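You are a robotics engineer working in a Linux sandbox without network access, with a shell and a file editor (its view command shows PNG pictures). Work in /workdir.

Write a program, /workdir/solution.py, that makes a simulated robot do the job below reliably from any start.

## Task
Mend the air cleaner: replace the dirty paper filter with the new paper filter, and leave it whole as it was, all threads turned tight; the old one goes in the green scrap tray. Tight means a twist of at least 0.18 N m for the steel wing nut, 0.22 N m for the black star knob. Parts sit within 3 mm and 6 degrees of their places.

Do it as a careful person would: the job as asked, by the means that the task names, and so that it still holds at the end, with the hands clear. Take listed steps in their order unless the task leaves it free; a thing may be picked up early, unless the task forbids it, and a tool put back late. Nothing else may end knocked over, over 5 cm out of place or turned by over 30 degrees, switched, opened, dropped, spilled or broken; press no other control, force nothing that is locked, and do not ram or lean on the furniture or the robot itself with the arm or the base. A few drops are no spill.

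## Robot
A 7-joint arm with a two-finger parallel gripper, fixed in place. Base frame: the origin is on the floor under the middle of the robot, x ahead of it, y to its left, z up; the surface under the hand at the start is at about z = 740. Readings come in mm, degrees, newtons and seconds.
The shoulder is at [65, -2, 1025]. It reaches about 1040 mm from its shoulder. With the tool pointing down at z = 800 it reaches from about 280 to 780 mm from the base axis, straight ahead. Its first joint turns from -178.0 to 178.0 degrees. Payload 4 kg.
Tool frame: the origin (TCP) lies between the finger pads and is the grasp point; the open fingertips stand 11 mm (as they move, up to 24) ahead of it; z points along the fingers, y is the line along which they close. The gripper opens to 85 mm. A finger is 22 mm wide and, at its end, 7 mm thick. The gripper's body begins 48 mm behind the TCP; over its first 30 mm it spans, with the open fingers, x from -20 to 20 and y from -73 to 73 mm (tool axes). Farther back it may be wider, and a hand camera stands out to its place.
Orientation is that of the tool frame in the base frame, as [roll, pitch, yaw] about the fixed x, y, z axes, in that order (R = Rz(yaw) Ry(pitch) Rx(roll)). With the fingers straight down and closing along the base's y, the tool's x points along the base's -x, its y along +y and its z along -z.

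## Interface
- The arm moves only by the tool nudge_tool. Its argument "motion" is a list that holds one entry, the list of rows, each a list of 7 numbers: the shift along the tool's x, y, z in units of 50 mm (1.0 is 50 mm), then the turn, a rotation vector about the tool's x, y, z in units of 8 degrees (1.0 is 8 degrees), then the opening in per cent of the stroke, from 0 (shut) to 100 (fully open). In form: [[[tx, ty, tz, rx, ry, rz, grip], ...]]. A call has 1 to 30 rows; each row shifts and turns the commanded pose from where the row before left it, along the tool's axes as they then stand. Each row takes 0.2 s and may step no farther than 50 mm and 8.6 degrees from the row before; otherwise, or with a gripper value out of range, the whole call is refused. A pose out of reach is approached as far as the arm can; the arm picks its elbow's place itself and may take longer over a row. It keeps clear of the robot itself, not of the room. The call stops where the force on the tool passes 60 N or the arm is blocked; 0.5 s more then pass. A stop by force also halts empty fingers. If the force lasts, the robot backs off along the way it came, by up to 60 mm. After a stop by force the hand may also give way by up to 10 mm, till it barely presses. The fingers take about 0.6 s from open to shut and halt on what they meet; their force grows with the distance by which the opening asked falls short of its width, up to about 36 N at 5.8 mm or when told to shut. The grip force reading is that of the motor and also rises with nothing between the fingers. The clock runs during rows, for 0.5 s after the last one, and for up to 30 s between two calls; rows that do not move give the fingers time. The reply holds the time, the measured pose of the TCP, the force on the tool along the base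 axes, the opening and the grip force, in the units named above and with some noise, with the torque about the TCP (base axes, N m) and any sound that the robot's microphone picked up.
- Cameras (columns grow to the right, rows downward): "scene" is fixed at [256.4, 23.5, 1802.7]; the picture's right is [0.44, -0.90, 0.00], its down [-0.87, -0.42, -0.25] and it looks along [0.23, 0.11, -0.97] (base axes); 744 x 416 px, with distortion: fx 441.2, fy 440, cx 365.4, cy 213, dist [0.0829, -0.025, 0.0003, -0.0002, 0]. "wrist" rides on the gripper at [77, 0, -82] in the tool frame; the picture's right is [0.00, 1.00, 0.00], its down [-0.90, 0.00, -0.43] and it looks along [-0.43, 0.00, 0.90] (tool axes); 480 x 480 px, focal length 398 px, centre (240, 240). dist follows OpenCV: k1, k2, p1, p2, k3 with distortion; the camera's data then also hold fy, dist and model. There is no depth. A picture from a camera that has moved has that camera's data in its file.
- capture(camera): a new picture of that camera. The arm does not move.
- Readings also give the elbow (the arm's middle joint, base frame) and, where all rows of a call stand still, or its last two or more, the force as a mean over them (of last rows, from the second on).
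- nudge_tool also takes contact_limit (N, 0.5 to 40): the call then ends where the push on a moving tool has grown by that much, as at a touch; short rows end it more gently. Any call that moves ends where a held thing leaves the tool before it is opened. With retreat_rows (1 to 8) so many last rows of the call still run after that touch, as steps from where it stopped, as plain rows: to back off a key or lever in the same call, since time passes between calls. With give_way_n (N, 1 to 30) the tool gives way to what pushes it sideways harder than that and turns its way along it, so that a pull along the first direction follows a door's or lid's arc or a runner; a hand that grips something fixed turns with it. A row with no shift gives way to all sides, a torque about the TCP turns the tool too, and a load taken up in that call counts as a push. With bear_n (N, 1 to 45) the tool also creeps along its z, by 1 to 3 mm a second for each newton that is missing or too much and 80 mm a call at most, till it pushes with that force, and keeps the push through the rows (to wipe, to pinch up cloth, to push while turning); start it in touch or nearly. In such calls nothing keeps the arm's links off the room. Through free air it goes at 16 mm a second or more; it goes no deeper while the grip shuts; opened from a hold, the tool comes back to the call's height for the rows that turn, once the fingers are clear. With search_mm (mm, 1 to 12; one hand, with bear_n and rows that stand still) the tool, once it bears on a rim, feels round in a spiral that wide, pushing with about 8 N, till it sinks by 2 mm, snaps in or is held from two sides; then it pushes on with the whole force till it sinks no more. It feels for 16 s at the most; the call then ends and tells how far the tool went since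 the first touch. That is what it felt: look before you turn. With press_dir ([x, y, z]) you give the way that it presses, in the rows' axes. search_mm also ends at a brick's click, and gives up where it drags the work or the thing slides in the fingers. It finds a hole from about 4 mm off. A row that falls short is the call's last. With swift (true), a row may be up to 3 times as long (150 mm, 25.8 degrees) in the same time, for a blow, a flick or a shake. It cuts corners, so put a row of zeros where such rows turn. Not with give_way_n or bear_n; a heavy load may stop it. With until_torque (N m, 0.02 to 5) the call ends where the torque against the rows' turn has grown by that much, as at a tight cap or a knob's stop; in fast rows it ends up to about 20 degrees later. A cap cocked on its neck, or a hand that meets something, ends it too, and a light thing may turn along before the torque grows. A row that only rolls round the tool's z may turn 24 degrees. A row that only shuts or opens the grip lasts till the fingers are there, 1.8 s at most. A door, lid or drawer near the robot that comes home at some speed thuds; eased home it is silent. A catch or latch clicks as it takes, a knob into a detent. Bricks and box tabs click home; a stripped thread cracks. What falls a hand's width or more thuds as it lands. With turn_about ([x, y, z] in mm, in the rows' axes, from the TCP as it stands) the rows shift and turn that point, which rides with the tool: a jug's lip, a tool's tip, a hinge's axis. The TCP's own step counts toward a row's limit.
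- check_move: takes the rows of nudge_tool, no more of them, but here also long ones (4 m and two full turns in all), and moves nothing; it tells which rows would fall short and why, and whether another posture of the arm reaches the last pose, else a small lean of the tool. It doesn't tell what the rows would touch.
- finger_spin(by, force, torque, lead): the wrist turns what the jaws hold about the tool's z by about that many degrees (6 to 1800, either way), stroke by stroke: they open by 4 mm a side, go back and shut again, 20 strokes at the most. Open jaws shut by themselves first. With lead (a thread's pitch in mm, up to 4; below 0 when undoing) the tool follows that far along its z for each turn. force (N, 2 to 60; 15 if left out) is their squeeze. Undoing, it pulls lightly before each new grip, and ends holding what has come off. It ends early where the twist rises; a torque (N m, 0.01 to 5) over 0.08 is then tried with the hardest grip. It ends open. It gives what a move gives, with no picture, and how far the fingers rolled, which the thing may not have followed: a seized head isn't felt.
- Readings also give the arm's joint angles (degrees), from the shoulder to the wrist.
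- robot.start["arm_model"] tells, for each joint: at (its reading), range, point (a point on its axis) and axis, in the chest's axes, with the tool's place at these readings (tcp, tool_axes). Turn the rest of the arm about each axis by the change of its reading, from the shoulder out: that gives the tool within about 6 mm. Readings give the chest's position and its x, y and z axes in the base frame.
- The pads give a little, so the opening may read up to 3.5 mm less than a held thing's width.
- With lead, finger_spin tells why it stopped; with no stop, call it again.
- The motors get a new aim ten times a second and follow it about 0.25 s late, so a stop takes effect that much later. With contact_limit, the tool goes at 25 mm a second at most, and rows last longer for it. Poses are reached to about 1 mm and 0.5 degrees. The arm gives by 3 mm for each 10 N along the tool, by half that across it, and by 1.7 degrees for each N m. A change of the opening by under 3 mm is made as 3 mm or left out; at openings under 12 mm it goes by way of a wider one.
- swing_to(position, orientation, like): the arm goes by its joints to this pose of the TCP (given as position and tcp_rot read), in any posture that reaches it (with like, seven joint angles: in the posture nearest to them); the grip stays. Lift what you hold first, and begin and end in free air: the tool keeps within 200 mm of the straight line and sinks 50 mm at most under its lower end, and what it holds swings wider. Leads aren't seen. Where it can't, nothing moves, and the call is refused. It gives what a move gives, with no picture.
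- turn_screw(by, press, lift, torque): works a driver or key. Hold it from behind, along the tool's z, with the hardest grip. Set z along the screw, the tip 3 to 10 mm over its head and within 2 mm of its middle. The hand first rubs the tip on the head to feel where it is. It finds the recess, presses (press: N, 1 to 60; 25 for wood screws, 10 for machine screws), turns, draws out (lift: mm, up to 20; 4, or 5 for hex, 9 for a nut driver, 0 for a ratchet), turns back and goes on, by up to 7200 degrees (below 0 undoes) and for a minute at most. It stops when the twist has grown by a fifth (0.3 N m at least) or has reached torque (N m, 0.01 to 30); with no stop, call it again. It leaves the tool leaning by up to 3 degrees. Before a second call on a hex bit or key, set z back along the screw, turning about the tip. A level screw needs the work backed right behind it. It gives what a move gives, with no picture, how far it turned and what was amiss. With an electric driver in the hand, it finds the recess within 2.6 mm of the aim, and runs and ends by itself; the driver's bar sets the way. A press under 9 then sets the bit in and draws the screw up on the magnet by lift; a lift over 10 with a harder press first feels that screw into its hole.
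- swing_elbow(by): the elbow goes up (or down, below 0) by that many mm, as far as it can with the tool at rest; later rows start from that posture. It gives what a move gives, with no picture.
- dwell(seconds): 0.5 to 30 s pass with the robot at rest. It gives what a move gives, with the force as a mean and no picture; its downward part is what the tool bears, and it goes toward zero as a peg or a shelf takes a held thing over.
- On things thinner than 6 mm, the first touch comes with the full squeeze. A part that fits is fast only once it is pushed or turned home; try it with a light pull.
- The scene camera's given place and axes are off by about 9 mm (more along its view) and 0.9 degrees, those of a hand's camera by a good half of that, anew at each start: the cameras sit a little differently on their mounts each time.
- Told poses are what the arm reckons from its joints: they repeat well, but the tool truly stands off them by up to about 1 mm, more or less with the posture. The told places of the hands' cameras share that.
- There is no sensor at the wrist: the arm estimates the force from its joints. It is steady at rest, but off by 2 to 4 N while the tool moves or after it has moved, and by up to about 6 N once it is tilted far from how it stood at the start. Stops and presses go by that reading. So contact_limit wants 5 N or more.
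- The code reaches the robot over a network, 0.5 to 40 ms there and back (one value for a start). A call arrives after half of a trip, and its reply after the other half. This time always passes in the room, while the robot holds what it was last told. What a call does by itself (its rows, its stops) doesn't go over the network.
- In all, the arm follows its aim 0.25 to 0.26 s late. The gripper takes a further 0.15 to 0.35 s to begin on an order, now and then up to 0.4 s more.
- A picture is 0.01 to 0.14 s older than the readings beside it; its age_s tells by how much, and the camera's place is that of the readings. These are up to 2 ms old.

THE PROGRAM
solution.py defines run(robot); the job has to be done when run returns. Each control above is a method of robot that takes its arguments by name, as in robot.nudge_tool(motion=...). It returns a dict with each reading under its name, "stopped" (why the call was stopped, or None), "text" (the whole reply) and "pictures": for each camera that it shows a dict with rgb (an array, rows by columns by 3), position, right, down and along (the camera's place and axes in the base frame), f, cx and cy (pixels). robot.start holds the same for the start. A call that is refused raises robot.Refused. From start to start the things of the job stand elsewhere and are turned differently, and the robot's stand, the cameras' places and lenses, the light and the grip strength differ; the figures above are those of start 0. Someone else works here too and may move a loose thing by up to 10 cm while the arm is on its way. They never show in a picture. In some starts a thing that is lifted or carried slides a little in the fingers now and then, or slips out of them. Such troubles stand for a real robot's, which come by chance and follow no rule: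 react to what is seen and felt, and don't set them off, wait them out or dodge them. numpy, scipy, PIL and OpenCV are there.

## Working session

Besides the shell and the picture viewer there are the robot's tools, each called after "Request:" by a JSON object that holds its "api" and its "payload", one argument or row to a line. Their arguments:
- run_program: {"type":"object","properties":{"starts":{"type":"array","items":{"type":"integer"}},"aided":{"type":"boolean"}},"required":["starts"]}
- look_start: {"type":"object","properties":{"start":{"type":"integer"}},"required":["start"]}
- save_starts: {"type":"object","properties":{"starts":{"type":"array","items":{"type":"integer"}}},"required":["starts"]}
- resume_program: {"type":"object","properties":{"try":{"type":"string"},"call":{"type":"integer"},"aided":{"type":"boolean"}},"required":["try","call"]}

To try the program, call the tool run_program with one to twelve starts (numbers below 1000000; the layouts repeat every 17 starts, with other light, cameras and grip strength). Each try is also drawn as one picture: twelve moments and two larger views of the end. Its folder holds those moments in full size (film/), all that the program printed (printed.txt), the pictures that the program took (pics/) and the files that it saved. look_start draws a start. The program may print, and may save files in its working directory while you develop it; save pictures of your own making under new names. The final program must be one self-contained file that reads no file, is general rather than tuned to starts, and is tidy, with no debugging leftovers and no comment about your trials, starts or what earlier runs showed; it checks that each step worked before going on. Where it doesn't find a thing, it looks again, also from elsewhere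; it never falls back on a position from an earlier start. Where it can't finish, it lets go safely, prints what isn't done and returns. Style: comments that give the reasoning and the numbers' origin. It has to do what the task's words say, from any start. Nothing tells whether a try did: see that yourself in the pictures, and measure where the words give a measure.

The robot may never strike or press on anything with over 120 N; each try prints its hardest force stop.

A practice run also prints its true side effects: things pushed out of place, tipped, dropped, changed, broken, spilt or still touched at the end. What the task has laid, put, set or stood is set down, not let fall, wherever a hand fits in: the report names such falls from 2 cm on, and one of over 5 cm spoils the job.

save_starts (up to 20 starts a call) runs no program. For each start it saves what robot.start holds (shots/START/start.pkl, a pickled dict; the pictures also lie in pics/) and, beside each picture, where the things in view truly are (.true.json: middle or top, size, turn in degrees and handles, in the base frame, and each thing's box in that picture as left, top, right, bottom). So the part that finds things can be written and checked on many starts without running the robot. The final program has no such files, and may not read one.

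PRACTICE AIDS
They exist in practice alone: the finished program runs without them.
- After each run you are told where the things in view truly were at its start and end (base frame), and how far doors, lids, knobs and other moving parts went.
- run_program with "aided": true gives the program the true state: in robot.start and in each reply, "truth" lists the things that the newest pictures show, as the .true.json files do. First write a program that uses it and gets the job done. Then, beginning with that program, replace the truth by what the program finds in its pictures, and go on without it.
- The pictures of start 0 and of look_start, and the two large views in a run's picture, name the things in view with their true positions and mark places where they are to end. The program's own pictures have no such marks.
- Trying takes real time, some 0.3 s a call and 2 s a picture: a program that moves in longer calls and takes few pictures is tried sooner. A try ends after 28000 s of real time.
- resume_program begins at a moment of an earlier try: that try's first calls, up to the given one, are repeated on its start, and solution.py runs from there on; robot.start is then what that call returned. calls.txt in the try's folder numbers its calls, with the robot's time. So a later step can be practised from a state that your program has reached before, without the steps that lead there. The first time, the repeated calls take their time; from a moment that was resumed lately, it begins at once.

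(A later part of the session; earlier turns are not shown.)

```bash
cd /workdir; head -150 runs/015_start0/printed.txt | cut -c1-210
```

```text
> survey t=0
  . [199.4, 318.9, 1152.7] y0.0 p0 e [0.1, 0.0, 0.0] 0.0 F [0.1, 0.0, 0.3] Tz -0.05 w 85.3 0.0 j7 114 n1 
  unfolded [19.1, 15.5, 8.2, 71.0, -2.3, 93.7, 2.6] 7.6 None
  . [572.2, 121.0, 1140.8] y-166.7 p-25 e [-0.0, -0.6, 0.8] 0.2 F [-0.7, 0.9, 0.2] Tz -0.13 w 85.3 0.0 j7 2 n4 
  . [549.6, -200.9, 1139.6] y-202.2 p-25 e [-0.1, -0.8, -0.4] 0.2 F [-0.7, 1.0, 2.4] Tz -0.28 w 85.3 0.1 j7 6 n9 
  . [420.7, 406.9, 1139.6] y-131.6 p-25 e [-0.1, 0.5, -0.4] -0.0 F [0.3, -0.1, 0.4] Tz -0.04 w 85.3 0.0 j7 -4 n16 
  > spot  air cleaner  t=15
    #0 find CLEANER [552.3, 211.1, 740.0] yaw 179.7 dtool [-30.91, -92.06, -14.12] dyaw 179.7 lean -0.0 S 0.90 
    #1 find CLEANER [582.7, -214.2, 740.0] yaw 0.0 dtool [0.0, 0.0, 0.0] dyaw 0.0 lean 0.0 S 0.00 
    #2 find CLEANER [418.6, 219.9, 740.0] yaw 171.9 dtool [-160.54, 122.47, -74.39] dyaw 171.9 lean -0.0 S 0.23 
  > spot  new filter  t=15
    #0 find NEW [395.6, 158.8, 740.0] yaw -0.0 dtool [-180.33, -77.91, -83.19] dyaw -0.0 lean 0.0 S 0.87 T [392.0, 158.0] z740.0 y170.0 t0
    #1 find NEW [582.7, -214.2, 740.0] yaw 0.0 dtool [0.0, 0.0, 0.0] dyaw 0.0 lean 0.0 S 0.00 T [392.0, 158.0] z740.0 y170.0 t0
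    #2 find NEW [394.0, 162.8, 740.0] yaw -0.0 dtool [-214.08, 142.05, -99.17] dyaw -0.0 lean 0.0 S 0.71 T [392.0, 158.0] z740.0 y170.0 t0
  > spot  scrap tray  t=15
    #0 find TRAY [438.9, -9.6, 740.0] yaw 99.9 dtool [-177.8, 95.97, -82.32] dyaw 99.9 lean 0.0 S 0.86 T [435.0, -13.0] z740.0 y-80.0 t0
    #1 find TRAY [438.9, -15.3, 740.0] yaw 99.8 dtool [-189.08, -130.28, -86.69] dyaw 99.8 lean -0.0 S 0.82 
    #2 find TRAY [444.7, 433.5, 740.0] yaw 0.0 dtool [0.0, 0.0, 0.0] dyaw 0.0 lean 0.0 S 0.00 
> calibrate t=15
  . [551.5, 211.7, 972.1] y-21.8 p0 e [-0.8, 0.6, 0.1] 0.1 F [-1.2, 0.6, 0.4] Tz 0.06 w 85.3 0.0 j7 121 n15 
  . [551.9, 211.3, 972.0] y-111.8 p0 e [-0.4, 0.2, 0.0] -0.1 F [-0.3, 0.4, 0.9] Tz 0.05 w 85.3 0.1 j7 40 n12 
  . [552.3, 211.3, 972.9] y-201.8 p0 e [-0.0, 0.2, 0.9] 0.2 F [-0.4, 0.8, 0.0] Tz -0.04 w 85.3 0.0 j7 -39 n12 
  . [551.4, 211.6, 972.3] y-291.8 p0 e [-0.9, 0.5, 0.3] 0.2 F [0.5, 0.8, 1.3] Tz 0.16 w 85.3 0.0 j7 -120 n12 
  #3 find CLEANER [547.8, 211.9, 737.0] yaw 180.4 dtool [4.43, -0.98, 2.97] dyaw 0.7 lean 0.0 S 0.81 
  #4 find CLEANER [551.6, 211.5, 736.0] yaw 180.9 dtool [0.01, -0.78, 3.99] dyaw 1.2 lean 0.0 S 0.90 
  #5 find CLEANER [550.8, 208.3, 735.4] yaw 179.7 dtool [-0.35, 3.25, 4.59] dyaw 0.0 lean -0.0 S 0.92 
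  #6 find CLEANER [547.7, 208.5, 736.0] yaw 180.2 dtool [4.14, 3.32, 4.02] dyaw 0.5 lean 0.0 S 0.90 
  > adjust  t=32
    #5 find KNOB [549.8, 209.6, 890.0] yaw 29.9 dtool [0.44, 0.24, -0.0] dyaw 29.9 lean 0.0 S 0.96 T [550.0, 210.0] z894.0 y-90.0 t0
    #6 find KNOB [549.3, 209.9, 890.0] yaw 30.1 dtool [0.23, 0.09, -0.0] dyaw 30.1 lean -0.0 S 0.95 T [550.0, 210.0] z894.0 y-90.0 t0
  mount [-3.75, 1.27, 1.28, -0.08, 0.71, -0.48] stud [549.64, 210.01, 734.87] 180.6 wood [0.18, -0.15]
  . [551.7, 211.3, 972.4] y-291.8 p0 e [-0.6, 0.2, 0.4] -0.0 F [-0.2, 0.5, 0.9] Tz 0.12 w 0.0 25.7 j7 -120 n1 
  . [549.4, 209.8, 948.2] y-291.8 p0 e [-0.2, -0.2, 1.2] -0.0 F [0.2, 1.2, 0.4] Tz -0.05 w 0.0 26.1 j7 -119 n1 
  . [548.9, 210.4, 937.8] y-291.8 p0 e [-0.7, 0.4, 0.0] -0.0 F [-0.5, 1.7, 0.9] Tz -0.16 w 0.0 25.6 j7 -119 n28 co=6.0 STOP in row 15: the force on the tool changed by as much as was ask
  . [548.9, 210.4, 937.8] y-291.8 p0 e [-0.7, 0.4, 0.0] -0.0 F [-0.7, 1.0, 1.1] Tz -0.21 w 0.0 25.9 j7 -119 n19 co=6.0 STOP in row 6: the force on the tool changed by as much as was aske
  . [548.8, 210.3, 937.8] y-291.8 p0 e [-0.8, 0.3, 0.0] -0.0 F [-0.4, 1.0, 1.1] Tz -0.27 w 0.0 25.3 j7 -119 n19 co=6.0 STOP in row 5: the force on the tool changed by as much as was aske
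  . [548.7, 210.3, 937.8] y-291.8 p0 e [-0.9, 0.3, 0.0] -0.0 F [-0.2, 0.9, 1.1] Tz -0.26 w 0.0 26.5 j7 -119 n19 co=6.0 STOP in row 5: the force on the tool changed by as much as was aske
  . [548.6, 210.2, 937.8] y-291.8 p0 e [-1.0, 0.2, 0.0] -0.0 F [-0.2, 0.6, 0.7] Tz -0.1 w 0.0 25.8 j7 -119 n19 co=6.0 STOP in row 5: the force on the tool changed by as much as was aske
  . [549.3, 210.5, 937.8] y-291.8 p0 e [-0.3, 0.5, 0.0] -0.0 F [0.1, 0.9, 0.9] Tz -0.11 w 0.0 25.9 j7 -119 n19 co=6.0 STOP in row 6: the force on the tool changed by as much as was aske
  . [549.1, 210.4, 937.8] y-291.8 p0 e [-0.5, 0.4, 0.0] -0.0 F [-0.2, 0.9, 1.3] Tz -0.1 w 0.0 25.5 j7 -119 n19 co=6.0 STOP in row 5: the force on the tool changed by as much as was aske
  . [549.1, 210.3, 937.8] y-291.8 p0 e [-0.5, 0.3, 0.0] -0.0 F [-0.1, 0.9, 1.3] Tz -0.19 w 0.0 25.9 j7 -119 n19 co=6.0 STOP in row 5: the force on the tool changed by as much as was aske
  . [549.0, 210.3, 937.8] y-291.8 p0 e [-0.6, 0.3, 0.0] -0.0 F [-0.2, 0.8, 1.2] Tz -0.14 w 0.0 25.8 j7 -119 n19 co=6.0 STOP in row 5: the force on the tool changed by as much as was aske
  . [548.9, 210.2, 937.8] y-291.8 p0 e [-0.7, 0.2, 0.0] -0.0 F [-0.3, 1.2, 1.3] Tz -0.1 w 0.0 27.0 j7 -119 n19 co=6.0 STOP in row 5: the force on the tool changed by as much as was aske
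  . [548.8, 210.2, 937.8] y-291.8 p0 e [-0.8, 0.2, 0.0] -0.0 F [-0.3, 1.0, 1.2] Tz -0.16 w 0.0 25.9 j7 -119 n19 co=6.0 STOP in row 5: the force on the tool changed by as much as was aske
  . [548.7, 210.1, 937.8] y-291.8 p0 e [-0.9, 0.1, 0.0] -0.0 F [-0.5, 1.3, 1.2] Tz -0.07 w 0.0 26.4 j7 -119 n19 co=6.0 STOP in row 5: the force on the tool changed by as much as was aske
  . [549.2, 210.3, 937.8] y-291.8 p0 e [-0.4, 0.3, 0.0] -0.0 F [-0.5, 1.6, 0.6] Tz 0.04 w 0.0 26.0 j7 -119 n19 co=6.0 STOP in row 6: the force on the tool changed by as much as was aske
  . [549.1, 210.3, 937.8] y-291.8 p0 e [-0.5, 0.3, 0.0] -0.0 F [-0.5, 1.6, 1.2] Tz 0.1 w 0.0 25.9 j7 -119 n19 co=6.0 STOP in row 5: the force on the tool changed by as much as was aske
  . [549.1, 210.2, 937.8] y-291.8 p0 e [-0.5, 0.2, 0.0] -0.0 F [-0.5, 1.7, 1.0] Tz 0.09 w 0.0 25.6 j7 -119 n19 co=6.0 STOP in row 5: the force on the tool changed by as much as was aske
  . [548.9, 210.1, 937.8] y-291.8 p0 e [-0.7, 0.1, 0.0] -0.0 F [-0.3, 2.0, 0.9] Tz 0.07 w 0.0 25.7 j7 -119 n19 co=6.0 STOP in row 5: the force on the tool changed by as much as was aske
  . [548.9, 210.1, 937.8] y-291.8 p0 e [-0.7, 0.1, 0.0] -0.0 F [-0.1, 2.4, 0.8] Tz 0.0 w 0.0 25.7 j7 -119 n19 co=6.0 STOP in row 5: the force on the tool changed by as much as was aske
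  . [548.8, 210.0, 937.8] y-291.8 p0 e [-0.8, -0.0, 0.0] -0.0 F [-0.6, 2.3, 0.5] Tz 0.13 w 0.0 26.1 j7 -119 n19 co=6.0 STOP in row 5: the force on the tool changed by as much as was aske
  . [549.4, 210.3, 937.8] y-291.8 p0 e [-0.2, 0.3, 0.0] -0.0 F [-0.3, 2.3, 0.8] Tz 0.07 w 0.0 26.2 j7 -119 n19 co=6.0 STOP in row 5: the force on the tool changed by as much as was aske
  . [549.2, 210.2, 937.8] y-291.8 p0 e [-0.4, 0.2, 0.0] -0.0 F [-0.2, 2.3, 1.1] Tz 0.05 w 0.0 25.6 j7 -119 n19 co=6.0 STOP in row 5: the force on the tool changed by as much as was aske
  . [549.2, 210.1, 937.8] y-291.8 p0 e [-0.4, 0.1, 0.0] -0.0 F [0.0, 2.2, 0.8] Tz 0.07 w 0.0 26.1 j7 -119 n19 co=6.0 STOP in row 5: the force on the tool changed by as much as was aske
  . [549.1, 210.1, 937.8] y-291.8 p0 e [-0.5, 0.1, 0.0] -0.0 F [0.0, 2.0, 1.1] Tz 0.12 w 0.0 25.1 j7 -119 n19 co=6.0 STOP in row 5: the force on the tool changed by as much as was aske
  . [549.0, 210.0, 937.8] y-291.8 p0 e [-0.6, -0.0, 0.0] -0.0 F [0.0, 1.9, 1.0] Tz 0.06 w 0.0 25.5 j7 -119 n19 co=6.0 STOP in row 5: the force on the tool changed by as much as was aske
  . [548.9, 210.0, 937.8] y-291.8 p0 e [-0.7, -0.0, 0.0] -0.0 F [0.4, 2.1, 0.5] Tz 0.07 w 0.0 25.5 j7 -119 n19 co=6.0 STOP in row 5: the force on the tool changed by as much as was aske
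  . [548.8, 209.9, 937.8] y-291.8 p0 e [-0.8, -0.1, 0.0] -0.0 F [0.1, 2.0, 0.6] Tz -0.02 w 0.0 25.9 j7 -119 n19 co=6.0 STOP in row 5: the force on the tool changed by as much as was aske
  . [549.4, 210.1, 937.8] y-291.8 p0 e [-0.2, 0.1, 0.0] -0.0 F [-0.1, 2.3, 0.8] Tz 0.12 w 0.0 25.9 j7 -119 n19 co=6.0 STOP in row 5: the force on the tool changed by as much as was aske
  . [549.2, 210.1, 937.8] y-291.8 p0 e [-0.4, 0.1, 0.0] -0.0 F [0.0, 2.2, 1.0] Tz 0.07 w 0.0 25.8 j7 -119 n19 co=6.0 STOP in row 5: the force on the tool changed by as much as was aske
  . [549.2, 210.0, 937.8] y-291.8 p0 e [-0.4, -0.0, 0.0] -0.0 F [0.1, 2.1, 0.8] Tz 0.09 w 0.0 25.6 j7 -119 n19 co=6.0 STOP in row 5: the force on the tool changed by as much as was aske
  . [549.1, 210.0, 937.8] y-291.8 p0 e [-0.5, -0.0, 0.0] -0.0 F [-0.1, 1.7, 0.8] Tz 0.08 w 0.0 25.9 j7 -119 n19 co=6.0 STOP in row 5: the force on the tool changed by as much as was aske
  . [549.0, 209.9, 937.8] y-291.8 p0 e [-0.6, -0.1, 0.0] -0.0 F [-0.6, 1.5, 1.2] Tz 0.06 w 0.0 25.9 j7 -119 n19 co=6.0 STOP in row 5: the force on the tool changed by as much as was aske
  . [548.9, 209.9, 937.8] y-291.8 p0 e [-0.7, -0.1, 0.0] -0.0 F [-0.2, 2.0, 1.4] Tz -0.04 w 0.0 26.0 j7 -119 n19 co=6.0 STOP in row 5: the force on the tool changed by as much as was aske
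  . [549.6, 210.1, 937.8] y-291.8 p0 e [-0.0, 0.1, 0.0] -0.0 F [-0.3, 2.3, 1.1] Tz -0.01 w 0.0 25.9 j7 -119 n19 co=6.0 STOP in row 6: the force on the tool changed by as much as was aske
  . [549.5, 210.0, 937.8] y-291.8 p0 e [-0.1, -0.0, 0.0] -0.0 F [-0.3, 1.9, 1.4] Tz 0.08 w 0.0 26.0 j7 -119 n19 co=6.0 STOP in row 5: the force on the tool changed by as much as was aske
  . [549.4, 210.0, 937.8] y-291.8 p0 e [-0.2, -0.0, 0.0] -0.0 F [-0.3, 1.9, 1.4] Tz 0.11 w 0.0 26.4 j7 -119 n19 co=6.0 STOP in row 5: the force on the tool changed by as much as was aske
  . [549.3, 209.9, 937.8] y-291.8 p0 e [-0.3, -0.1, 0.0] -0.0 F [-0.3, 1.8, 1.6] Tz 0.13 w 0.0 25.5 j7 -119 n19 co=6.0 STOP in row 5: the force on the tool changed by as much as was aske
  . [549.2, 209.9, 937.8] y-291.8 p0 e [-0.4, -0.1, 0.0] -0.0 F [-0.4, 1.6, 1.4] Tz 0.13 w 0.0 25.8 j7 -119 n19 co=6.0 STOP in row 5: the force on the tool changed by as much as was aske
  . [549.1, 209.8, 937.8] y-291.8 p0 e [-0.5, -0.2, 0.0] -0.0 F [-0.9, 1.7, 1.7] Tz 0.18 w 0.0 25.5 j7 -119 n19 co=6.0 STOP in row 5: the force on the tool changed by as much as was aske
  . [549.3, 209.6, 937.8] y-291.8 p0 e [-0.3, -0.4, 0.0] -0.0 F [-0.7, 1.7, 1.7] Tz 0.07 w 0.0 25.6 j7 -119 n19 co=6.0 STOP in row 5: the force on the tool changed by as much as was aske
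  . [549.3, 209.5, 937.8] y-291.8 p0 e [-0.3, -0.5, 0.0] -0.0 F [-0.3, 1.7, 1.1] Tz 0.06 w 0.0 26.2 j7 -119 n19 co=6.0 STOP in row 5: the force on the tool changed by as much as was aske
  . [549.3, 210.5, 937.7] y-291.8 p0 e [-0.3, 0.5, 0.0] -0.0 F [-0.9, 1.5, 1.7] Tz -0.03 w 0.0 26.1 j7 -119 n19 co=6.0 STOP in row 5: the force on the tool changed by as much as was aske
  . [549.2, 210.4, 937.7] y-291.8 p0 e [-0.4, 0.4, 0.0] -0.0 F [-0.8, 1.2, 1.4] Tz -0.1 w 0.0 26.1 j7 -119 n19 co=6.0 STOP in row 5: the force on the tool changed by as much as was aske
  . [549.1, 210.4, 937.7] y-291.8 p0 e [-0.5, 0.4, 0.0] -0.0 F [-0.7, 1.1, 0.9] Tz -0.12 w 0.0 26.2 j7 -119 n19 co=6.0 STOP in row 5: the force on the tool changed by as much as was aske
  . [549.0, 210.3, 937.7] y-291.8 p0 e [-0.6, 0.3, 0.0] -0.0 F [-0.8, 1.2, 1.2] Tz 0.0 w 0.0 25.9 j7 -119 n19 co=6.0 STOP in row 5: the force on the tool changed by as much as was aske
  . [548.9, 210.3, 937.7] y-291.8 p0 e [-0.7, 0.3, 0.0] -0.0 F [-0.6, 1.3, 1.2] Tz 0.06 w 0.0 26.1 j7 -119 n19 co=6.0 STOP in row 5: the force on the tool changed by as much as was aske
  . [548.8, 210.2, 937.7] y-291.8 p0 e [-0.8, 0.2, 0.0] -0.0 F [-0.5, 0.9, 1.3] Tz 0.12 w 0.0 26.4 j7 -119 n19 co=6.0 STOP in row 5: the force on the tool changed by as much as was aske
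  . [548.8, 210.1, 937.7] y-291.8 p0 e [-0.8, 0.1, 0.0] -0.0 F [-0.7, 0.8, 1.5] Tz 0.05 w 0.0 26.0 j7 -119 n19 co=6.0 STOP in row 5: the force on the tool changed by as much as was aske
  . [548.7, 210.0, 937.7] y-291.8 p0 e [-0.9, -0.0, 0.0] -0.0 F [-0.4, 0.5, 1.3] Tz 0.01 w 0.0 26.1 j7 -119 n19 co=6.0 STOP in row 5: the force on the tool changed by as much as was aske
  . [549.5, 210.6, 937.8] y-291.8 p0 e [-0.1, 0.6, 0.0] -0.0 F [-0.1, 0.3, 1.4] Tz 0.01 w 0.0 26.1 j7 -119 n19 co=6.0 STOP in row 5: the force on the tool changed by as much as was aske
  . [549.3, 210.5, 937.8] y-291.8 p0 e [-0.3, 0.5, 0.0] -0.0 F [-0.6, 0.3, 1.1] Tz -0.09 w 0.0 26.0 j7 -119 n19 co=6.0 STOP in row 5: the force on the tool changed by as much as was aske
  . [549.2, 210.5, 937.8] y-291.8 p0 e [-0.4, 0.5, 0.0] -0.0 F [-0.5, 0.7, 1.0] Tz -0.05 w 0.0 26.1 j7 -119 n19 co=6.0 STOP in row 5: the force on the tool changed by as much as was aske
  . [549.1, 210.5, 937.8] y-291.8 p0 e [-0.5, 0.5, 0.0] -0.0 F [-0.6, 0.7, 1.0] Tz 0.06 w 0.0 26.0 j7 -119 n19 co=6.0 STOP in row 5: the force on the tool changed by as much as was aske
  . [549.0, 210.4, 937.8] y-291.8 p0 e [-0.6, 0.4, 0.0] -0.0 F [-0.1, 0.9, 1.5] Tz 0.01 w 0.0 26.0 j7 -119 n19 co=6.0 STOP in row 5: the force on the tool changed by as much as was aske
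  . [548.7, 210.3, 937.8] y-291.8 p0 e [-0.9, 0.3, 0.0] -0.0 F [-0.1, 1.1, 1.4] Tz 0.08 w 0.0 25.8 j7 -119 n19 co=6.0 STOP in row 5: the force on the tool changed by as much as was aske
  . [548.6, 210.2, 937.8] y-291.8 p0 e [-1.0, 0.2, 0.0] -0.0 F [-0.1, 1.1, 1.3] Tz 0.05 w 0.0 25.6 j7 -120 n19 co=6.0 STOP in row 5: the force on the tool changed by as much as was aske
  . [549.2, 210.5, 937.8] y-291.8 p0 e [-0.4, 0.5, 0.0] -0.0 F [0.0, 0.9, 1.0] Tz 0.13 w 0.0 26.0 j7 -120 n19 co=6.0 STOP in row 5: the force on the tool changed by as much as was aske
  . [549.1, 210.4, 937.8] y-291.8 p0 e [-0.5, 0.4, 0.0] -0.0 F [-0.5, 0.9, 1.2] Tz 0.13 w 0.0 25.7 j7 -120 n19 co=6.0 STOP in row 5: the force on the tool changed by as much as was aske
  . [549.0, 210.4, 937.8] y-291.8 p0 e [-0.6, 0.4, 0.0] -0.0 F [-0.4, 0.8, 1.3] Tz 0.08 w 0.0 25.6 j7 -120 n19 co=6.0 STOP in row 5: the force on the tool changed by as much as was aske
  . [548.9, 210.3, 937.8] y-291.8 p0 e [-0.7, 0.3, 0.0] -0.0 F [-0.3, 0.3, 1.0] Tz -0.01 w 0.0 26.0 j7 -120 n19 co=6.0 STOP in row 5: the force on the tool changed by as much as was aske
  . [548.8, 210.3, 937.8] y-291.8 p0 e [-0.8, 0.3, 0.0] -0.0 F [-0.3, 0.3, 1.0] Tz 0.0 w 0.0 25.9 j7 -120 n19 co=6.0 STOP in row 5: the force on the tool changed by as much as was aske
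  . [548.7, 210.2, 937.8] y-291.8 p0 e [-0.9, 0.2, 0.0] -0.0 F [-0.7, 0.4, 1.2] Tz 0.0 w 0.0 25.7 j7 -120 n19 co=6.0 STOP in row 5: the force on the tool changed by as much as was aske
  . [549.5, 210.5, 937.7] y-291.8 p0 e [-0.1, 0.5, 0.0] -0.0 F [-0.8, 0.7, 1.2] Tz -0.04 w 0.0 26.0 j7 -120 n19 co=6.0 STOP in row 5: the force on the tool changed by as much as was aske
  . [549.4, 210.5, 937.7] y-291.8 p0 e [-0.2, 0.5, 0.0] -0.0 F [-1.2, 0.9, 1.3] Tz -0.08 w 0.0 25.9 j7 -120 n19 co=6.0 STOP in row 5: the force on the tool changed by as much as was aske
  . [549.3, 210.4, 937.7] y-291.8 p0 e [-0.3, 0.4, 0.0] -0.0 F [-0.8, 0.9, 1.3] Tz -0.03 w 0.0 25.6 j7 -120 n19 co=6.0 STOP in row 5: the force on the tool changed by as much as was aske
  . [549.2, 210.4, 937.7] y-291.8 p0 e [-0.4, 0.4, 0.0] -0.0 F [-0.9, 0.8, 1.3] Tz -0.05 w 0.0 25.7 j7 -120 n19 co=6.0 STOP in row 5: the force on the tool changed by as much as was aske
  . [549.1, 210.3, 937.7] y-291.8 p0 e [-0.5, 0.3, 0.0] -0.0 F [-1.0, 0.8, 1.1] Tz -0.01 w 0.0 26.5 j7 -120 n19 co=6.0 STOP in row 5: the force on the tool changed by as much as was aske
  . [549.0, 210.3, 937.7] y-291.8 p0 e [-0.6, 0.3, 0.0] -0.0 F [-1.0, 1.3, 1.4] Tz 0.06 w 0.0 25.8 j7 -120 n19 co=6.0 STOP in row 5: the force on the tool changed by as much as was aske
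  . [548.9, 210.1, 937.7] y-291.8 p0 e [-0.7, 0.1, 0.0] -0.0 F [-0.9, 1.2, 1.3] Tz 0.04 w 0.0 26.4 j7 -120 n19 co=6.0 STOP in row 5: the force on the tool changed by as much as was aske
  . [549.3, 210.2, 937.7] y-291.8 p0 e [-0.3, 0.2, 0.0] -0.0 F [-1.0, 1.1, 0.8] Tz 0.05 w 0.0 26.3 j7 -120 n19 co=6.0 STOP in row 6: the force on the tool changed by as much as was aske
  . [549.1, 210.2, 937.7] y-291.8 p0 e [-0.5, 0.2, 0.0] -0.0 F [-1.2, 1.2, 1.3] Tz 0.01 w 0.0 25.9 j7 -120 n19 co=6.0 STOP in row 5: the force on the tool changed by as much as was aske
  . [549.0, 210.1, 937.7] y-291.8 p0 e [-0.6, 0.1, 0.0] -0.0 F [-1.5, 0.7, 1.2] Tz 0.02 w 0.0 26.5 j7 -120 n19 co=6.0 STOP in row 5: the force on the tool changed by as much as was aske
  . [548.9, 210.1, 937.7] y-291.8 p0 e [-0.7, 0.1, 0.0] -0.0 F [-1.2, 0.8, 1.2] Tz 0.07 w 0.0 25.7 j7 -120 n19 co=6.0 STOP in row 5: the force on the tool changed by as much as was aske
  . [548.8, 210.0, 937.7] y-291.8 p0 e [-0.8, -0.0, 0.0] -0.0 F [-1.0, 0.6, 1.7] Tz 0.09 w 0.0 25.7 j7 -120 n19 co=6.0 STOP in row 5: the force on the tool changed by as much as was aske
  . [548.7, 210.0, 937.7] y-291.8 p0 e [-0.9, -0.0, 0.0] -0.0 F [-0.8, 0.9, 1.6] Tz 0.11 w 0.0 25.9 j7 -120 n19 co=6.0 STOP in row 5: the force on the tool changed by as much as was aske
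  . [548.6, 209.9, 937.7] y-291.8 p0 e [-1.0, -0.1, 0.0] -0.0 F [-0.7, 0.9, 1.6] Tz 0.06 w 0.0 25.4 j7 -120 n19 co=6.0 STOP in row 5: the force on the tool changed by as much as was aske
  . [549.2, 210.2, 937.7] y-291.8 p0 e [-0.4, 0.2, 0.0] -0.0 F [-0.5, 0.9, 1.8] Tz 0.06 w 0.0 26.0 j7 -120 n19 co=6.0 STOP in row 5: the force on the tool changed by as much as was aske
  . [549.0, 210.1, 937.7] y-291.8 p0 e [-0.6, 0.1, 0.0] -0.0 F [-0.7, 0.9, 2.1] Tz 0.02 w 0.0 25.8 j7 -120 n19 co=6.0 STOP in row 5: the force on the tool changed by as much as was aske
  . [549.0, 210.1, 937.7] y-291.8 p0 e [-0.6, 0.1, 0.0] -0.0 F [-0.6, 0.5, 2.0] Tz -0.01 w 0.0 26.0 j7 -120 n19 co=6.0 STOP in row 5: the force on the tool changed by as much as was aske
  . [548.9, 210.1, 937.7] y-291.8 p0 e [-0.7, 0.1, 0.0] -0.0 F [-0.7, 0.3, 1.8] Tz -0.06 w 0.0 26.1 j7 -120 n19 co=6.0 STOP in row 5: the force on the tool changed by as much as was aske
  . [548.8, 210.0, 937.7] y-291.8 p0 e [-0.8, -0.0, 0.0] -0.0 F [-0.8, 0.1, 2.2] Tz -0.11 w 0.0 25.7 j7 -120 n19 co=6.0 STOP in row 5: the force on the tool changed by as much as was aske
  . [548.6, 210.0, 937.7] y-291.8 p0 e [-1.0, -0.0, 0.0] -0.0 F [-0.9, 0.2, 2.3] Tz -0.14 w 0.0 25.6 j7 -120 n19 co=6.0 STOP in row 5: the force on the tool changed by as much as was aske
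  . [549.2, 210.2, 937.7] y-291.8 p0 e [-0.4, 0.2, 0.0] -0.0 F [-0.6, 0.2, 1.8] Tz -0.02 w 0.0 26.4 j7 -120 n19 co=6.0 STOP in row 5: the force on the tool changed by as much as was aske
  . [549.1, 210.2, 937.7] y-291.8 p0 e [-0.5, 0.2, 0.0] -0.0 F [-0.9, -0.2, 2.2] Tz -0.03 w 0.0 26.3 j7 -120 n19 co=6.0 STOP in row 5: the force on the tool changed by as much as was aske
  . [549.0, 210.1, 937.7] y-291.8 p0 e [-0.6, 0.1, 0.0] -0.0 F [-0.8, -0.2, 2.0] Tz -0.15 w 0.0 26.2 j7 -120 n19 co=6.0 STOP in row 5: the force on the tool changed by as much as was aske
  . [548.9, 210.1, 937.7] y-291.8 p0 e [-0.7, 0.1, 0.0] -0.0 F [-0.8, -0.4, 2.1] Tz -0.15 w 0.0 26.3 j7 -120 n19 co=6.0 STOP in row 5: the force on the tool changed by as much as was aske
  . [548.8, 210.0, 937.7] y-291.8 p0 e [-0.8, -0.0, 0.0] -0.0 F [-0.5, -0.1, 1.8] Tz -0.04 w 0.0 26.0 j7 -120 n19 co=6.0 STOP in row 5: the force on the tool changed by as much as was aske
  . [548.7, 210.0, 937.7] y-291.8 p0 e [-0.9, -0.0, 0.0] -0.0 F [-0.4, -0.1, 2.1] Tz -0.01 w 0.0 26.4 j7 -120 n19 co=6.0 STOP in row 5: the force on the tool changed by as much as was aske
  . [548.6, 209.9, 937.7] y-291.8 p0 e [-1.0, -0.1, 0.0] -0.0 F [-0.4, -0.4, 2.5] Tz -0.01 w 0.0 26.2 j7 -120 n19 co=6.0 STOP in row 5: the force on the tool changed by as much as was aske
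  . [549.2, 210.2, 937.7] y-291.8 p0 e [-0.4, 0.2, 0.0] -0.0 F [-0.2, -0.2, 2.5] Tz -0.07 w 0.0 25.9 j7 -120 n19 co=6.0 STOP in row 5: the force on the tool changed by as much as was aske
  . [549.1, 210.2, 937.7] y-291.8 p0 e [-0.5, 0.2, 0.0] -0.0 F [-0.4, -0.3, 2.1] Tz -0.11 w 0.0 25.7 j7 -120 n19 co=6.0 STOP in row 5: the force on the tool changed by as much as was aske
  . [549.0, 210.1, 937.7] y-291.8 p0 e [-0.6, 0.1, 0.0] -0.0 F [-0.5, -0.5, 1.8] Tz -0.15 w 0.0 25.5 j7 -120 n19 co=6.0 STOP in row 5: the force on the tool changed by as much as was aske
  . [548.9, 210.1, 937.7] y-291.8 p0 e [-0.7, 0.1, 0.0] -0.0 F [-0.3, -0.6, 2.0] Tz -0.13 w 0.0 26.3 j7 -120 n19 co=6.0 STOP in row 5: the force on the tool changed by as much as was aske
  . [548.8, 210.0, 937.7] y-291.8 p0 e [-0.8, -0.0, 0.0] -0.0 F [-0.1, -0.5, 2.0] Tz -0.14 w 0.0 26.1 j7 -120 n19 co=6.0 STOP in row 5: the force on the tool changed by as much as was aske
  . [548.7, 210.0, 937.7] y-291.8 p0 e [-0.9, -0.0, 0.0] -0.0 F [0.2, -0.3, 2.2] Tz -0.14 w 0.0 26.1 j7 -120 n19 co=6.0 STOP in row 5: the force on the tool changed by as much as was aske
  . [548.6, 209.9, 937.7] y-291.8 p0 e [-1.0, -0.1, 0.0] -0.0 F [0.2, -0.2, 2.1] Tz -0.13 w 0.0 25.5 j7 -120 n19 co=6.0 STOP in row 5: the force on the tool changed by as much as was aske
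  . [549.4, 210.5, 937.7] y-291.8 p0 e [-0.2, 0.5, 0.0] -0.0 F [0.3, 0.6, 2.1] Tz -0.01 w 0.0 26.0 j7 -120 n19 co=6.0 STOP in row 5: the force on the tool changed by as much as was aske
  . [549.2, 210.4, 937.7] y-291.8 p0 e [-0.4, 0.4, 0.0] -0.0 F [0.3, 0.5, 1.9] Tz -0.06 w 0.0 26.3 j7 -120 n19 co=6.0 STOP in row 6: the force on the tool changed by as much as was aske
  . [549.2, 210.4, 937.7] y-291.8 p0 e [-0.4, 0.4, 0.0] -0.0 F [0.5, 0.6, 1.9] Tz 0.08 w 0.0 25.8 j7 -120 n19 co=6.0 STOP in row 5: the force on the tool changed by as much as was aske
  . [549.0, 210.3, 937.7] y-291.8 p0 e [-0.6, 0.3, 0.0] -0.0 F [0.2, 0.4, 1.9] Tz 0.1 w 0.0 26.3 j7 -120 n19 co=6.0 STOP in row 6: the force on the tool changed by as much as was aske
  . [549.0, 210.3, 937.7] y-291.8 p0 e [-0.6, 0.3, 0.0] -0.0 F [0.3, 0.0, 1.6] Tz 0.12 w 0.0 26.2 j7 -120 n19 co=6.0 STOP in row 5: the force on the tool changed by as much as was aske
  . [548.9, 210.2, 937.7] y-291.8 p0 e [-0.7, 0.2, 0.0] -0.0 F [0.1, 0.2, 1.6] Tz 0.11 w 0.0 26.0 j7 -120 n19 co=6.0 STOP in row 5: the force on the tool changed by as much as was aske
  . [548.7, 210.2, 938.0] y-291.8 p0 e [-0.9, 0.2, 0.0] -0.0 F [0.3, 0.3, 1.7] Tz 0.1 w 0.0 25.8 j7 -120 n19 co=6.0 STOP in row 5: the force on the tool changed by as much as was aske
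  . [549.2, 210.4, 938.0] y-291.8 p0 e [-0.4, 0.4, 0.0] -0.0 F [0.4, 0.8, 1.7] Tz 0.09 w 0.0 25.2 j7 -120 n20 co=6.0 STOP in row 5: the force on the tool changed by as much as was aske
  . [549.1, 210.4, 938.0] y-291.8 p0 e [-0.5, 0.4, 0.0] -0.0 F [0.3, 0.7, 2.0] Tz 0.08 w 0.0 25.2 j7 -120 n20 co=6.0 STOP in row 5: the force on the tool changed by as much as was aske
  . [549.0, 210.3, 938.0] y-291.8 p0 e [-0.6, 0.3, 0.0] -0.0 F [0.1, 1.2, 2.3] Tz 0.06 w 0.0 25.5 j7 -120 n20 co=6.0 STOP in row 5: the force on the tool changed by as much as was aske
  . [548.9, 210.2, 938.0] y-291.8 p0 e [-0.7, 0.2, 0.0] -0.0 F [-0.1, 1.4, 2.1] Tz 0.09 w 0.0 26.5 j7 -120 n20 co=6.0 STOP in row 5: the force on the tool changed by as much as was aske
  . [548.8, 210.2, 938.0] y-291.8 p0 e [-0.8, 0.2, 0.0] -0.0 F [-0.1, 1.7, 2.2] Tz 0.03 w 0.0 25.5 j7 -120 n20 co=6.0 STOP in row 5: the force on the tool changed by as much as was aske
  . [548.7, 210.1, 938.0] y-291.8 p0 e [-0.9, 0.1, 0.0] -0.0 F [0.0, 1.5, 2.3] Tz 0.09 w 0.0 25.8 j7 -120 n20 co=6.0 STOP in row 5: the force on the tool changed by as much as was aske
  . [549.5, 210.4, 937.8] y-291.8 p0 e [-0.1, 0.4, 0.0] -0.0 F [0.2, 1.6, 2.2] Tz 0.05 w 0.0 26.1 j7 -120 n20 co=6.0 STOP in row 5: the force on the tool changed by as much as was aske
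  . [549.3, 210.3, 937.8] y-291.8 p0 e [-0.3, 0.3, 0.0] -0.0 F [-0.2, 1.5, 2.7] Tz -0.03 w 0.0 26.1 j7 -120 n19 co=6.0 STOP in row 5: the force on the tool changed by as much as was aske
  . [549.2, 210.3, 937.8] y-291.8 p0 e [-0.4, 0.3, 0.0] -0.0 F [-0.3, 1.7, 2.2] Tz -0.1 w 0.0 26.3 j7 -120 n19 co=6.0 STOP in row 5: the force on the tool changed by as much as was aske
  . [549.1, 210.2, 937.8] y-291.8 p0 e [-0.5, 0.2, 0.0] -0.0 F [-0.4, 1.9, 2.0] Tz -0.11 w 0.0 26.0 j7 -120 n19 co=6.0 STOP in row 5: the force on the tool changed by as much as was aske
  . [549.0, 210.2, 937.8] y-291.8 p0 e [-0.6, 0.2, 0.0] -0.0 F [-0.6, 2.3, 2.6] Tz -0.08 w 0.0 25.7 j7 -120 n19 co=6.0 STOP in row 5: the force on the tool changed by as much as was aske
  . [548.7, 210.0, 937.8] y-291.8 p0 e [-0.9, -0.0, 0.0] -0.0 F [-0.5, 2.0, 2.2] Tz -0.03 w 0.0 26.3 j7 -120 n19 co=6.0 STOP in row 5: the force on the tool changed by as much as was aske
  . [548.7, 210.0, 937.8] y-291.8 p0 e [-0.9, -0.0, 0.0] -0.0 F [-0.3, 2.1, 2.5] Tz -0.05 w 0.0 25.7 j7 -120 n19 co=6.0 STOP in row 5: the force on the tool changed by as much as was aske
  . [549.2, 210.2, 937.8] y-291.8 p0 e [-0.4, 0.2, 0.0] -0.0 F [-0.6, 2.0, 2.6] Tz 0.04 w 0.0 26.3 j7 -120 n19 co=6.0 STOP in row 5: the force on the tool changed by as much as was aske
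  . [549.0, 210.1, 937.8] y-291.8 p0 e [-0.6, 0.1, 0.0] -0.0 F [-0.7, 2.0, 2.5] Tz 0.02 w 0.0 25.6 j7 -120 n19 co=6.0 STOP in row 5: the force on the tool changed by as much as was aske
  . [549.0, 210.1, 937.8] y-291.8 p0 e [-0.6, 0.1, 0.0] -0.0 F [-0.8, 2.1, 2.1] Tz -0.09 w 0.0 26.0 j7 -120 n19 co=6.0 STOP in row 5: the force on the tool changed by as much as was aske
```

```bash
cd /workdir && head -50 runs/015_start10/printed.txt | cut -c1-210; grep -n "^ *>" runs/015_start0/printed.txt | grep -v "inspect\|close_on\|regrip\|is_caught\|choose\|locate" | cut -c1-100
```

```text
> survey t=0
  . [452.6, 79.4, 1114.6] y0.0 p0 e [-0.1, 0.0, 0.1] 0.0 F [0.0, 0.0, 0.1] Tz -0.01 w 85.1 0.0 j7 148 n1 
  unfolded [19.0, 15.5, 7.7, 71.0, -2.0, 93.7, 2.1] 9.3 None
  . [571.9, 121.4, 1140.7] y-166.7 p-25 e [-0.3, -0.2, 0.7] -0.0 F [0.3, -0.5, 2.6] Tz -0.06 w 85.1 0.0 j7 2 n4 
  . [550.0, -200.4, 1139.9] y-202.2 p-25 e [0.3, -0.3, -0.1] 0.4 F [-0.2, 0.0, 1.9] Tz 0.03 w 85.1 0.0 j7 6 n9 
  . [421.6, 405.4, 1139.8] y-131.6 p-25 e [0.8, -1.0, -0.2] 0.0 F [-0.3, 0.3, 2.1] Tz 0.07 w 85.1 0.0 j7 -3 n16 
  > spot  air cleaner  t=18
    #0 find CLEANER [653.5, 216.7, 740.0] yaw 180.0 dtool [59.39, -73.5, 27.44] dyaw 180.0 lean 0.0 S 0.75 
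    #1 find CLEANER [582.8, -213.7, 740.0] yaw 0.0 dtool [0.0, 0.0, 0.0] dyaw 0.0 lean 0.0 S 0.00 
    #2 find CLEANER [619.1, 245.5, 740.0] yaw 89.3 dtool [-21.58, 253.75, -10.11] dyaw 89.3 lean 0.0 S 0.17 
  > spot  new filter  t=18
    #0 find NEW [796.2, 218.6, 740.0] yaw 0.0 dtool [185.9, -42.48, 85.9] dyaw 0.0 lean -0.0 S 0.90 T [793.0, 211.0] z740.0 y3.0 t0
    #1 find NEW [582.8, -213.7, 740.0] yaw 0.0 dtool [0.0, 0.0, 0.0] dyaw 0.0 lean 0.0 S 0.00 T [793.0, 211.0] z740.0 y3.0 t0
    #2 find NEW [656.6, 203.8, 740.0] yaw -0.0 dtool [-27.28, 309.49, -12.78] dyaw -0.0 lean -0.0 S 0.23 T [793.0, 211.0] z740.0 y3.0 t0
  > spot  scrap tray  t=18
    #0 find TRAY [728.0, 51.7, 740.0] yaw 83.8 dtool [90.81, 104.25, 41.96] dyaw 83.8 lean -0.0 S 1.00 T [723.0, 41.0] z740.0 y-96.0 t0
    #1 find TRAY [732.1, 44.1, 740.0] yaw 84.0 dtool [37.95, -294.84, 19.16] dyaw 84.0 lean -0.0 S 0.72 
    #2 find TRAY [445.2, 431.8, 740.0] yaw 0.0 dtool [0.0, 0.0, 0.0] dyaw 0.0 lean 0.0 S 0.00 
> calibrate t=18
  . [653.4, 216.4, 972.0] y-25.0 p0 e [-0.1, -0.3, 0.0] -0.0 F [-0.2, 0.2, 1.4] Tz 0.03 w 85.1 0.1 j7 125 n14 
  . [653.8, 216.3, 972.3] y-115.0 p0 e [0.3, -0.4, 0.3] -0.2 F [-0.4, -0.5, 0.2] Tz 0.05 w 85.1 0.0 j7 40 n12 
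  . [653.4, 216.4, 972.3] y-205.0 p0 e [-0.1, -0.3, 0.3] -0.0 F [1.0, -0.2, -0.4] Tz 0.15 w 85.1 0.0 j7 -43 n12 
  . [653.8, 216.2, 972.3] y-295.0 p0 e [0.3, -0.5, 0.3] -0.0 F [0.5, -0.5, 0.8] Tz -0.01 w 85.1 0.1 j7 -127 n12 
  #3 find CLEANER [649.6, 205.9, 732.0] yaw 183.1 dtool [-1.14, -11.39, 8.0] dyaw 3.1 lean -0.0 S 0.69 
  #4 find CLEANER [645.7, 210.6, 732.5] yaw 179.6 dtool [-8.77, -4.4, 7.5] dyaw -0.4 lean 0.0 S 0.82 
  #5 find CLEANER [651.0, 214.2, 733.9] yaw 177.1 dtool [-1.21, 3.25, 6.09] dyaw -2.9 lean 0.0 S 0.74 
  #6 find CLEANER [653.8, 210.0, 734.2] yaw 178.7 dtool [5.94, -3.16, 5.8] dyaw -1.4 lean -0.0 S 0.69 
  > adjust  t=34
    #5 find KNOB [650.2, 209.9, 887.7] yaw 29.8 dtool [0.27, 0.15, 0.0] dyaw 29.8 lean 0.0 S 0.92 T [650.0, 210.0] z894.0 y-90.0 t0
    #6 find KNOB [649.6, 210.8, 887.7] yaw 29.8 dtool [-0.45, 0.65, 0.0] dyaw 29.8 lean -0.0 S 0.96 T [650.0, 210.0] z894.0 y-90.0 t0
  mount [1.67, -2.74, -5.27, -1.04, 0.64, -0.29] stud [649.94, 210.21, 737.09] 180.1 wood [0.23, -0.2]
  . [653.8, 216.1, 972.5] y-295.0 p0 e [0.3, -0.6, 0.5] 0.1 F [0.5, -0.3, 0.3] Tz 0.01 w 0.0 23.1 j7 -127 n1 
  . [649.8, 210.2, 949.0] y-295.0 p0 e [-0.1, -0.0, -0.2] 0.1 F [0.4, -0.4, 0.5] Tz 0.18 w 0.0 22.8 j7 -126 n1 
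  . [649.7, 210.0, 937.8] y-295.0 p0 e [-0.2, -0.2, 0.0] 0.1 F [0.1, -1.0, -0.1] Tz 0.17 w 0.0 22.8 j7 -126 n28 co=6.0 STOP in row 18: the force on the tool changed by as much as was ask
  . [649.7, 209.9, 937.8] y-295.0 p0 e [-0.2, -0.3, 0.0] 0.1 F [-0.2, -1.0, 0.5] Tz 0.17 w 0.0 22.6 j7 -126 n17 co=6.0 STOP in row 5: the force on the tool changed by as much as was aske
  . [649.5, 209.9, 937.8] y-295.0 p0 e [-0.4, -0.3, 0.0] 0.1 F [-0.3, -1.0, 0.3] Tz 0.17 w 0.0 23.0 j7 -126 n17 co=6.0 STOP in row 5: the force on the tool changed by as much as was aske
  . [649.4, 209.8, 937.8] y-295.0 p0 e [-0.5, -0.4, 0.0] 0.1 F [0.1, -0.7, 0.7] Tz 0.16 w 0.0 22.6 j7 -126 n17 co=6.0 STOP in row 5: the force on the tool changed by as much as was aske
  . [649.4, 209.8, 937.8] y-295.0 p0 e [-0.5, -0.4, 0.0] 0.1 F [0.5, -0.1, 0.4] Tz 0.15 w 0.0 22.5 j7 -126 n17 co=6.0 STOP in row 6: the force on the tool changed by as much as was aske
  . [649.3, 209.7, 937.8] y-295.0 p0 e [-0.6, -0.5, 0.0] 0.1 F [-0.2, -0.3, 0.0] Tz 0.17 w 0.0 22.6 j7 -126 n17 co=6.0 STOP in row 6: the force on the tool changed by as much as was aske
  . [649.9, 209.7, 937.8] y-295.0 p0 e [-0.0, -0.5, 0.0] 0.1 F [-0.1, -0.2, -0.2] Tz 0.16 w 0.0 22.6 j7 -126 n17 co=6.0 STOP in row 5: the force on the tool changed by as much as was aske
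  . [649.7, 209.7, 937.8] y-295.0 p0 e [-0.2, -0.5, 0.0] 0.1 F [-0.5, -0.2, 1.0] Tz 0.14 w 0.0 22.3 j7 -126 n17 co=6.0 STOP in row 5: the force on the tool changed by as much as was aske
  . [649.7, 209.6, 937.8] y-295.0 p0 e [-0.2, -0.6, 0.0] 0.1 F [0.0, -0.1, 0.5] Tz 0.12 w 0.0 22.6 j7 -126 n17 co=6.0 STOP in row 5: the force on the tool changed by as much as was aske
  . [649.6, 209.6, 937.8] y-295.0 p0 e [-0.3, -0.6, 0.0] 0.1 F [-0.4, -0.2, 0.8] Tz 0.14 w 0.0 22.8 j7 -126 n17 co=6.0 STOP in row 5: the force on the tool changed by as much as was aske
  . [649.7, 210.0, 937.8] y-295.0 p0 e [-0.2, -0.2, 0.0] 0.1 F [-0.2, -0.3, 0.8] Tz 0.09 w 0.0 22.6 j7 -126 n17 co=6.0 STOP in row 5: the force on the tool changed by as much as was aske
  . [649.7, 209.9, 937.8] y-295.0 p0 e [-0.2, -0.3, 0.0] 0.1 F [-0.3, -0.2, 1.5] Tz 0.06 w 0.0 22.6 j7 -126 n17 co=6.0 STOP in row 5: the force on the tool changed by as much as was aske
  . [649.5, 209.8, 937.8] y-295.0 p0 e [-0.4, -0.4, 0.0] 0.1 F [-0.2, -0.4, 0.8] Tz 0.07 w 0.0 22.0 j7 -126 n17 co=6.0 STOP in row 5: the force on the tool changed by as much as was aske
  . [649.4, 209.8, 937.8] y-295.0 p0 e [-0.5, -0.4, 0.0] 0.1 F [-0.6, -0.9, 0.4] Tz 0.1 w 0.0 22.6 j7 -126 n17 co=6.0 STOP in row 5: the force on the tool changed by as much as was aske
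  . [649.4, 209.8, 937.8] y-295.0 p0 e [-0.5, -0.4, 0.0] 0.1 F [-0.5, -1.3, 0.4] Tz 0.08 w 0.0 22.4 j7 -126 n17 co=6.0 STOP in row 5: the force on the tool changed by as much as was aske
  . [649.4, 209.7, 937.8] y-295.0 p0 e [-0.5, -0.5, 0.0] 0.1 F [-0.1, -1.6, 0.3] Tz 0.05 w 0.0 22.5 j7 -126 n17 co=6.0 STOP in row 6: the force on the tool changed by as much as was aske
  . [649.3, 209.7, 937.8] y-295.0 p0 e [-0.6, -0.5, 0.0] 0.1 F [0.0, -1.6, 0.6] Tz 0.05 w 0.0 23.4 j7 -126 n17 co=6.0 STOP in row 5: the force on the tool changed by as much as was aske
1:> survey t=0
7:  > spot  air cleaner  t=15
11:  > spot  new filter  t=15
15:  > spot  scrap tray  t=15
19:> calibrate t=15
28:  > adjust  t=32
1343:  > adjust  t=2132
1347:> unscrew star knob t=2132
1349:  > look_at_stack star knob t=2134
1353:  > sink [549.6, 210.1, 921.6] t=2139
1494:  > slide 168.6 t=2285
1500:> park t=2287
1503:  > set_down [420.0, 280.0, 739.6] -142.1 t=2287
1517:> take_off cover t=2299
1519:  > look_at_stack cover t=2301
1525:  > sink [549.6, 210.1, 861.6] t=2307
1534:  > slide 168.6 t=2314
1540:> park t=2332
1543:  > set_down [640.0, 30.0, 739.6] -177.0 t=2332
1556:> unscrew wing nut t=2343
1558:  > look_at_stack wing nut t=2344
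1564:  > sink [549.6, 210.1, 884.9] t=2352
1734:  > slide 168.6 t=2506
1740:> park t=2512
1743:  > set_down [500.0, 350.0, 739.6] -141.5 t=2512
1757:> take_off retainer t=2523
1759:  > look_at_stack retainer t=2524
1765:  > sink [549.6, 210.1, 873.6] t=2529
1774:  > slide 168.6 t=2532
1780:> park t=2542
1783:  > set_down [320.0, 250.0, 739.6] -136.1 t=2542
1797:> take_off foam sleeve t=2554
1799:  > look_at_stack foam sleeve t=2556
1805:  > sink [549.6, 210.1, 856.1] t=2561
1814:  > slide 168.6 t=2564
1820:> park t=2582
1823:  > set_down [390.0, 380.0, 739.6] -131.0 t=2582
1840:> take_off dirty filter t=2597
1842:  > look_at_stack dirty filter t=2598
1847:  > sink [549.6, 210.1, 856.6] t=2602
1856:  > slide 168.6 t=2606
1877:> scrap t=2639
1878:  > set_down [434.5, -11.3, 743.6] -181.8 t=2639
1891:> put_on new filter t=2650
1892:  > pick new filter t=2650
1904:    > sink [391.9, 157.5, 806.6] t=2656
1917:  > slide 48.5 t=2664
```

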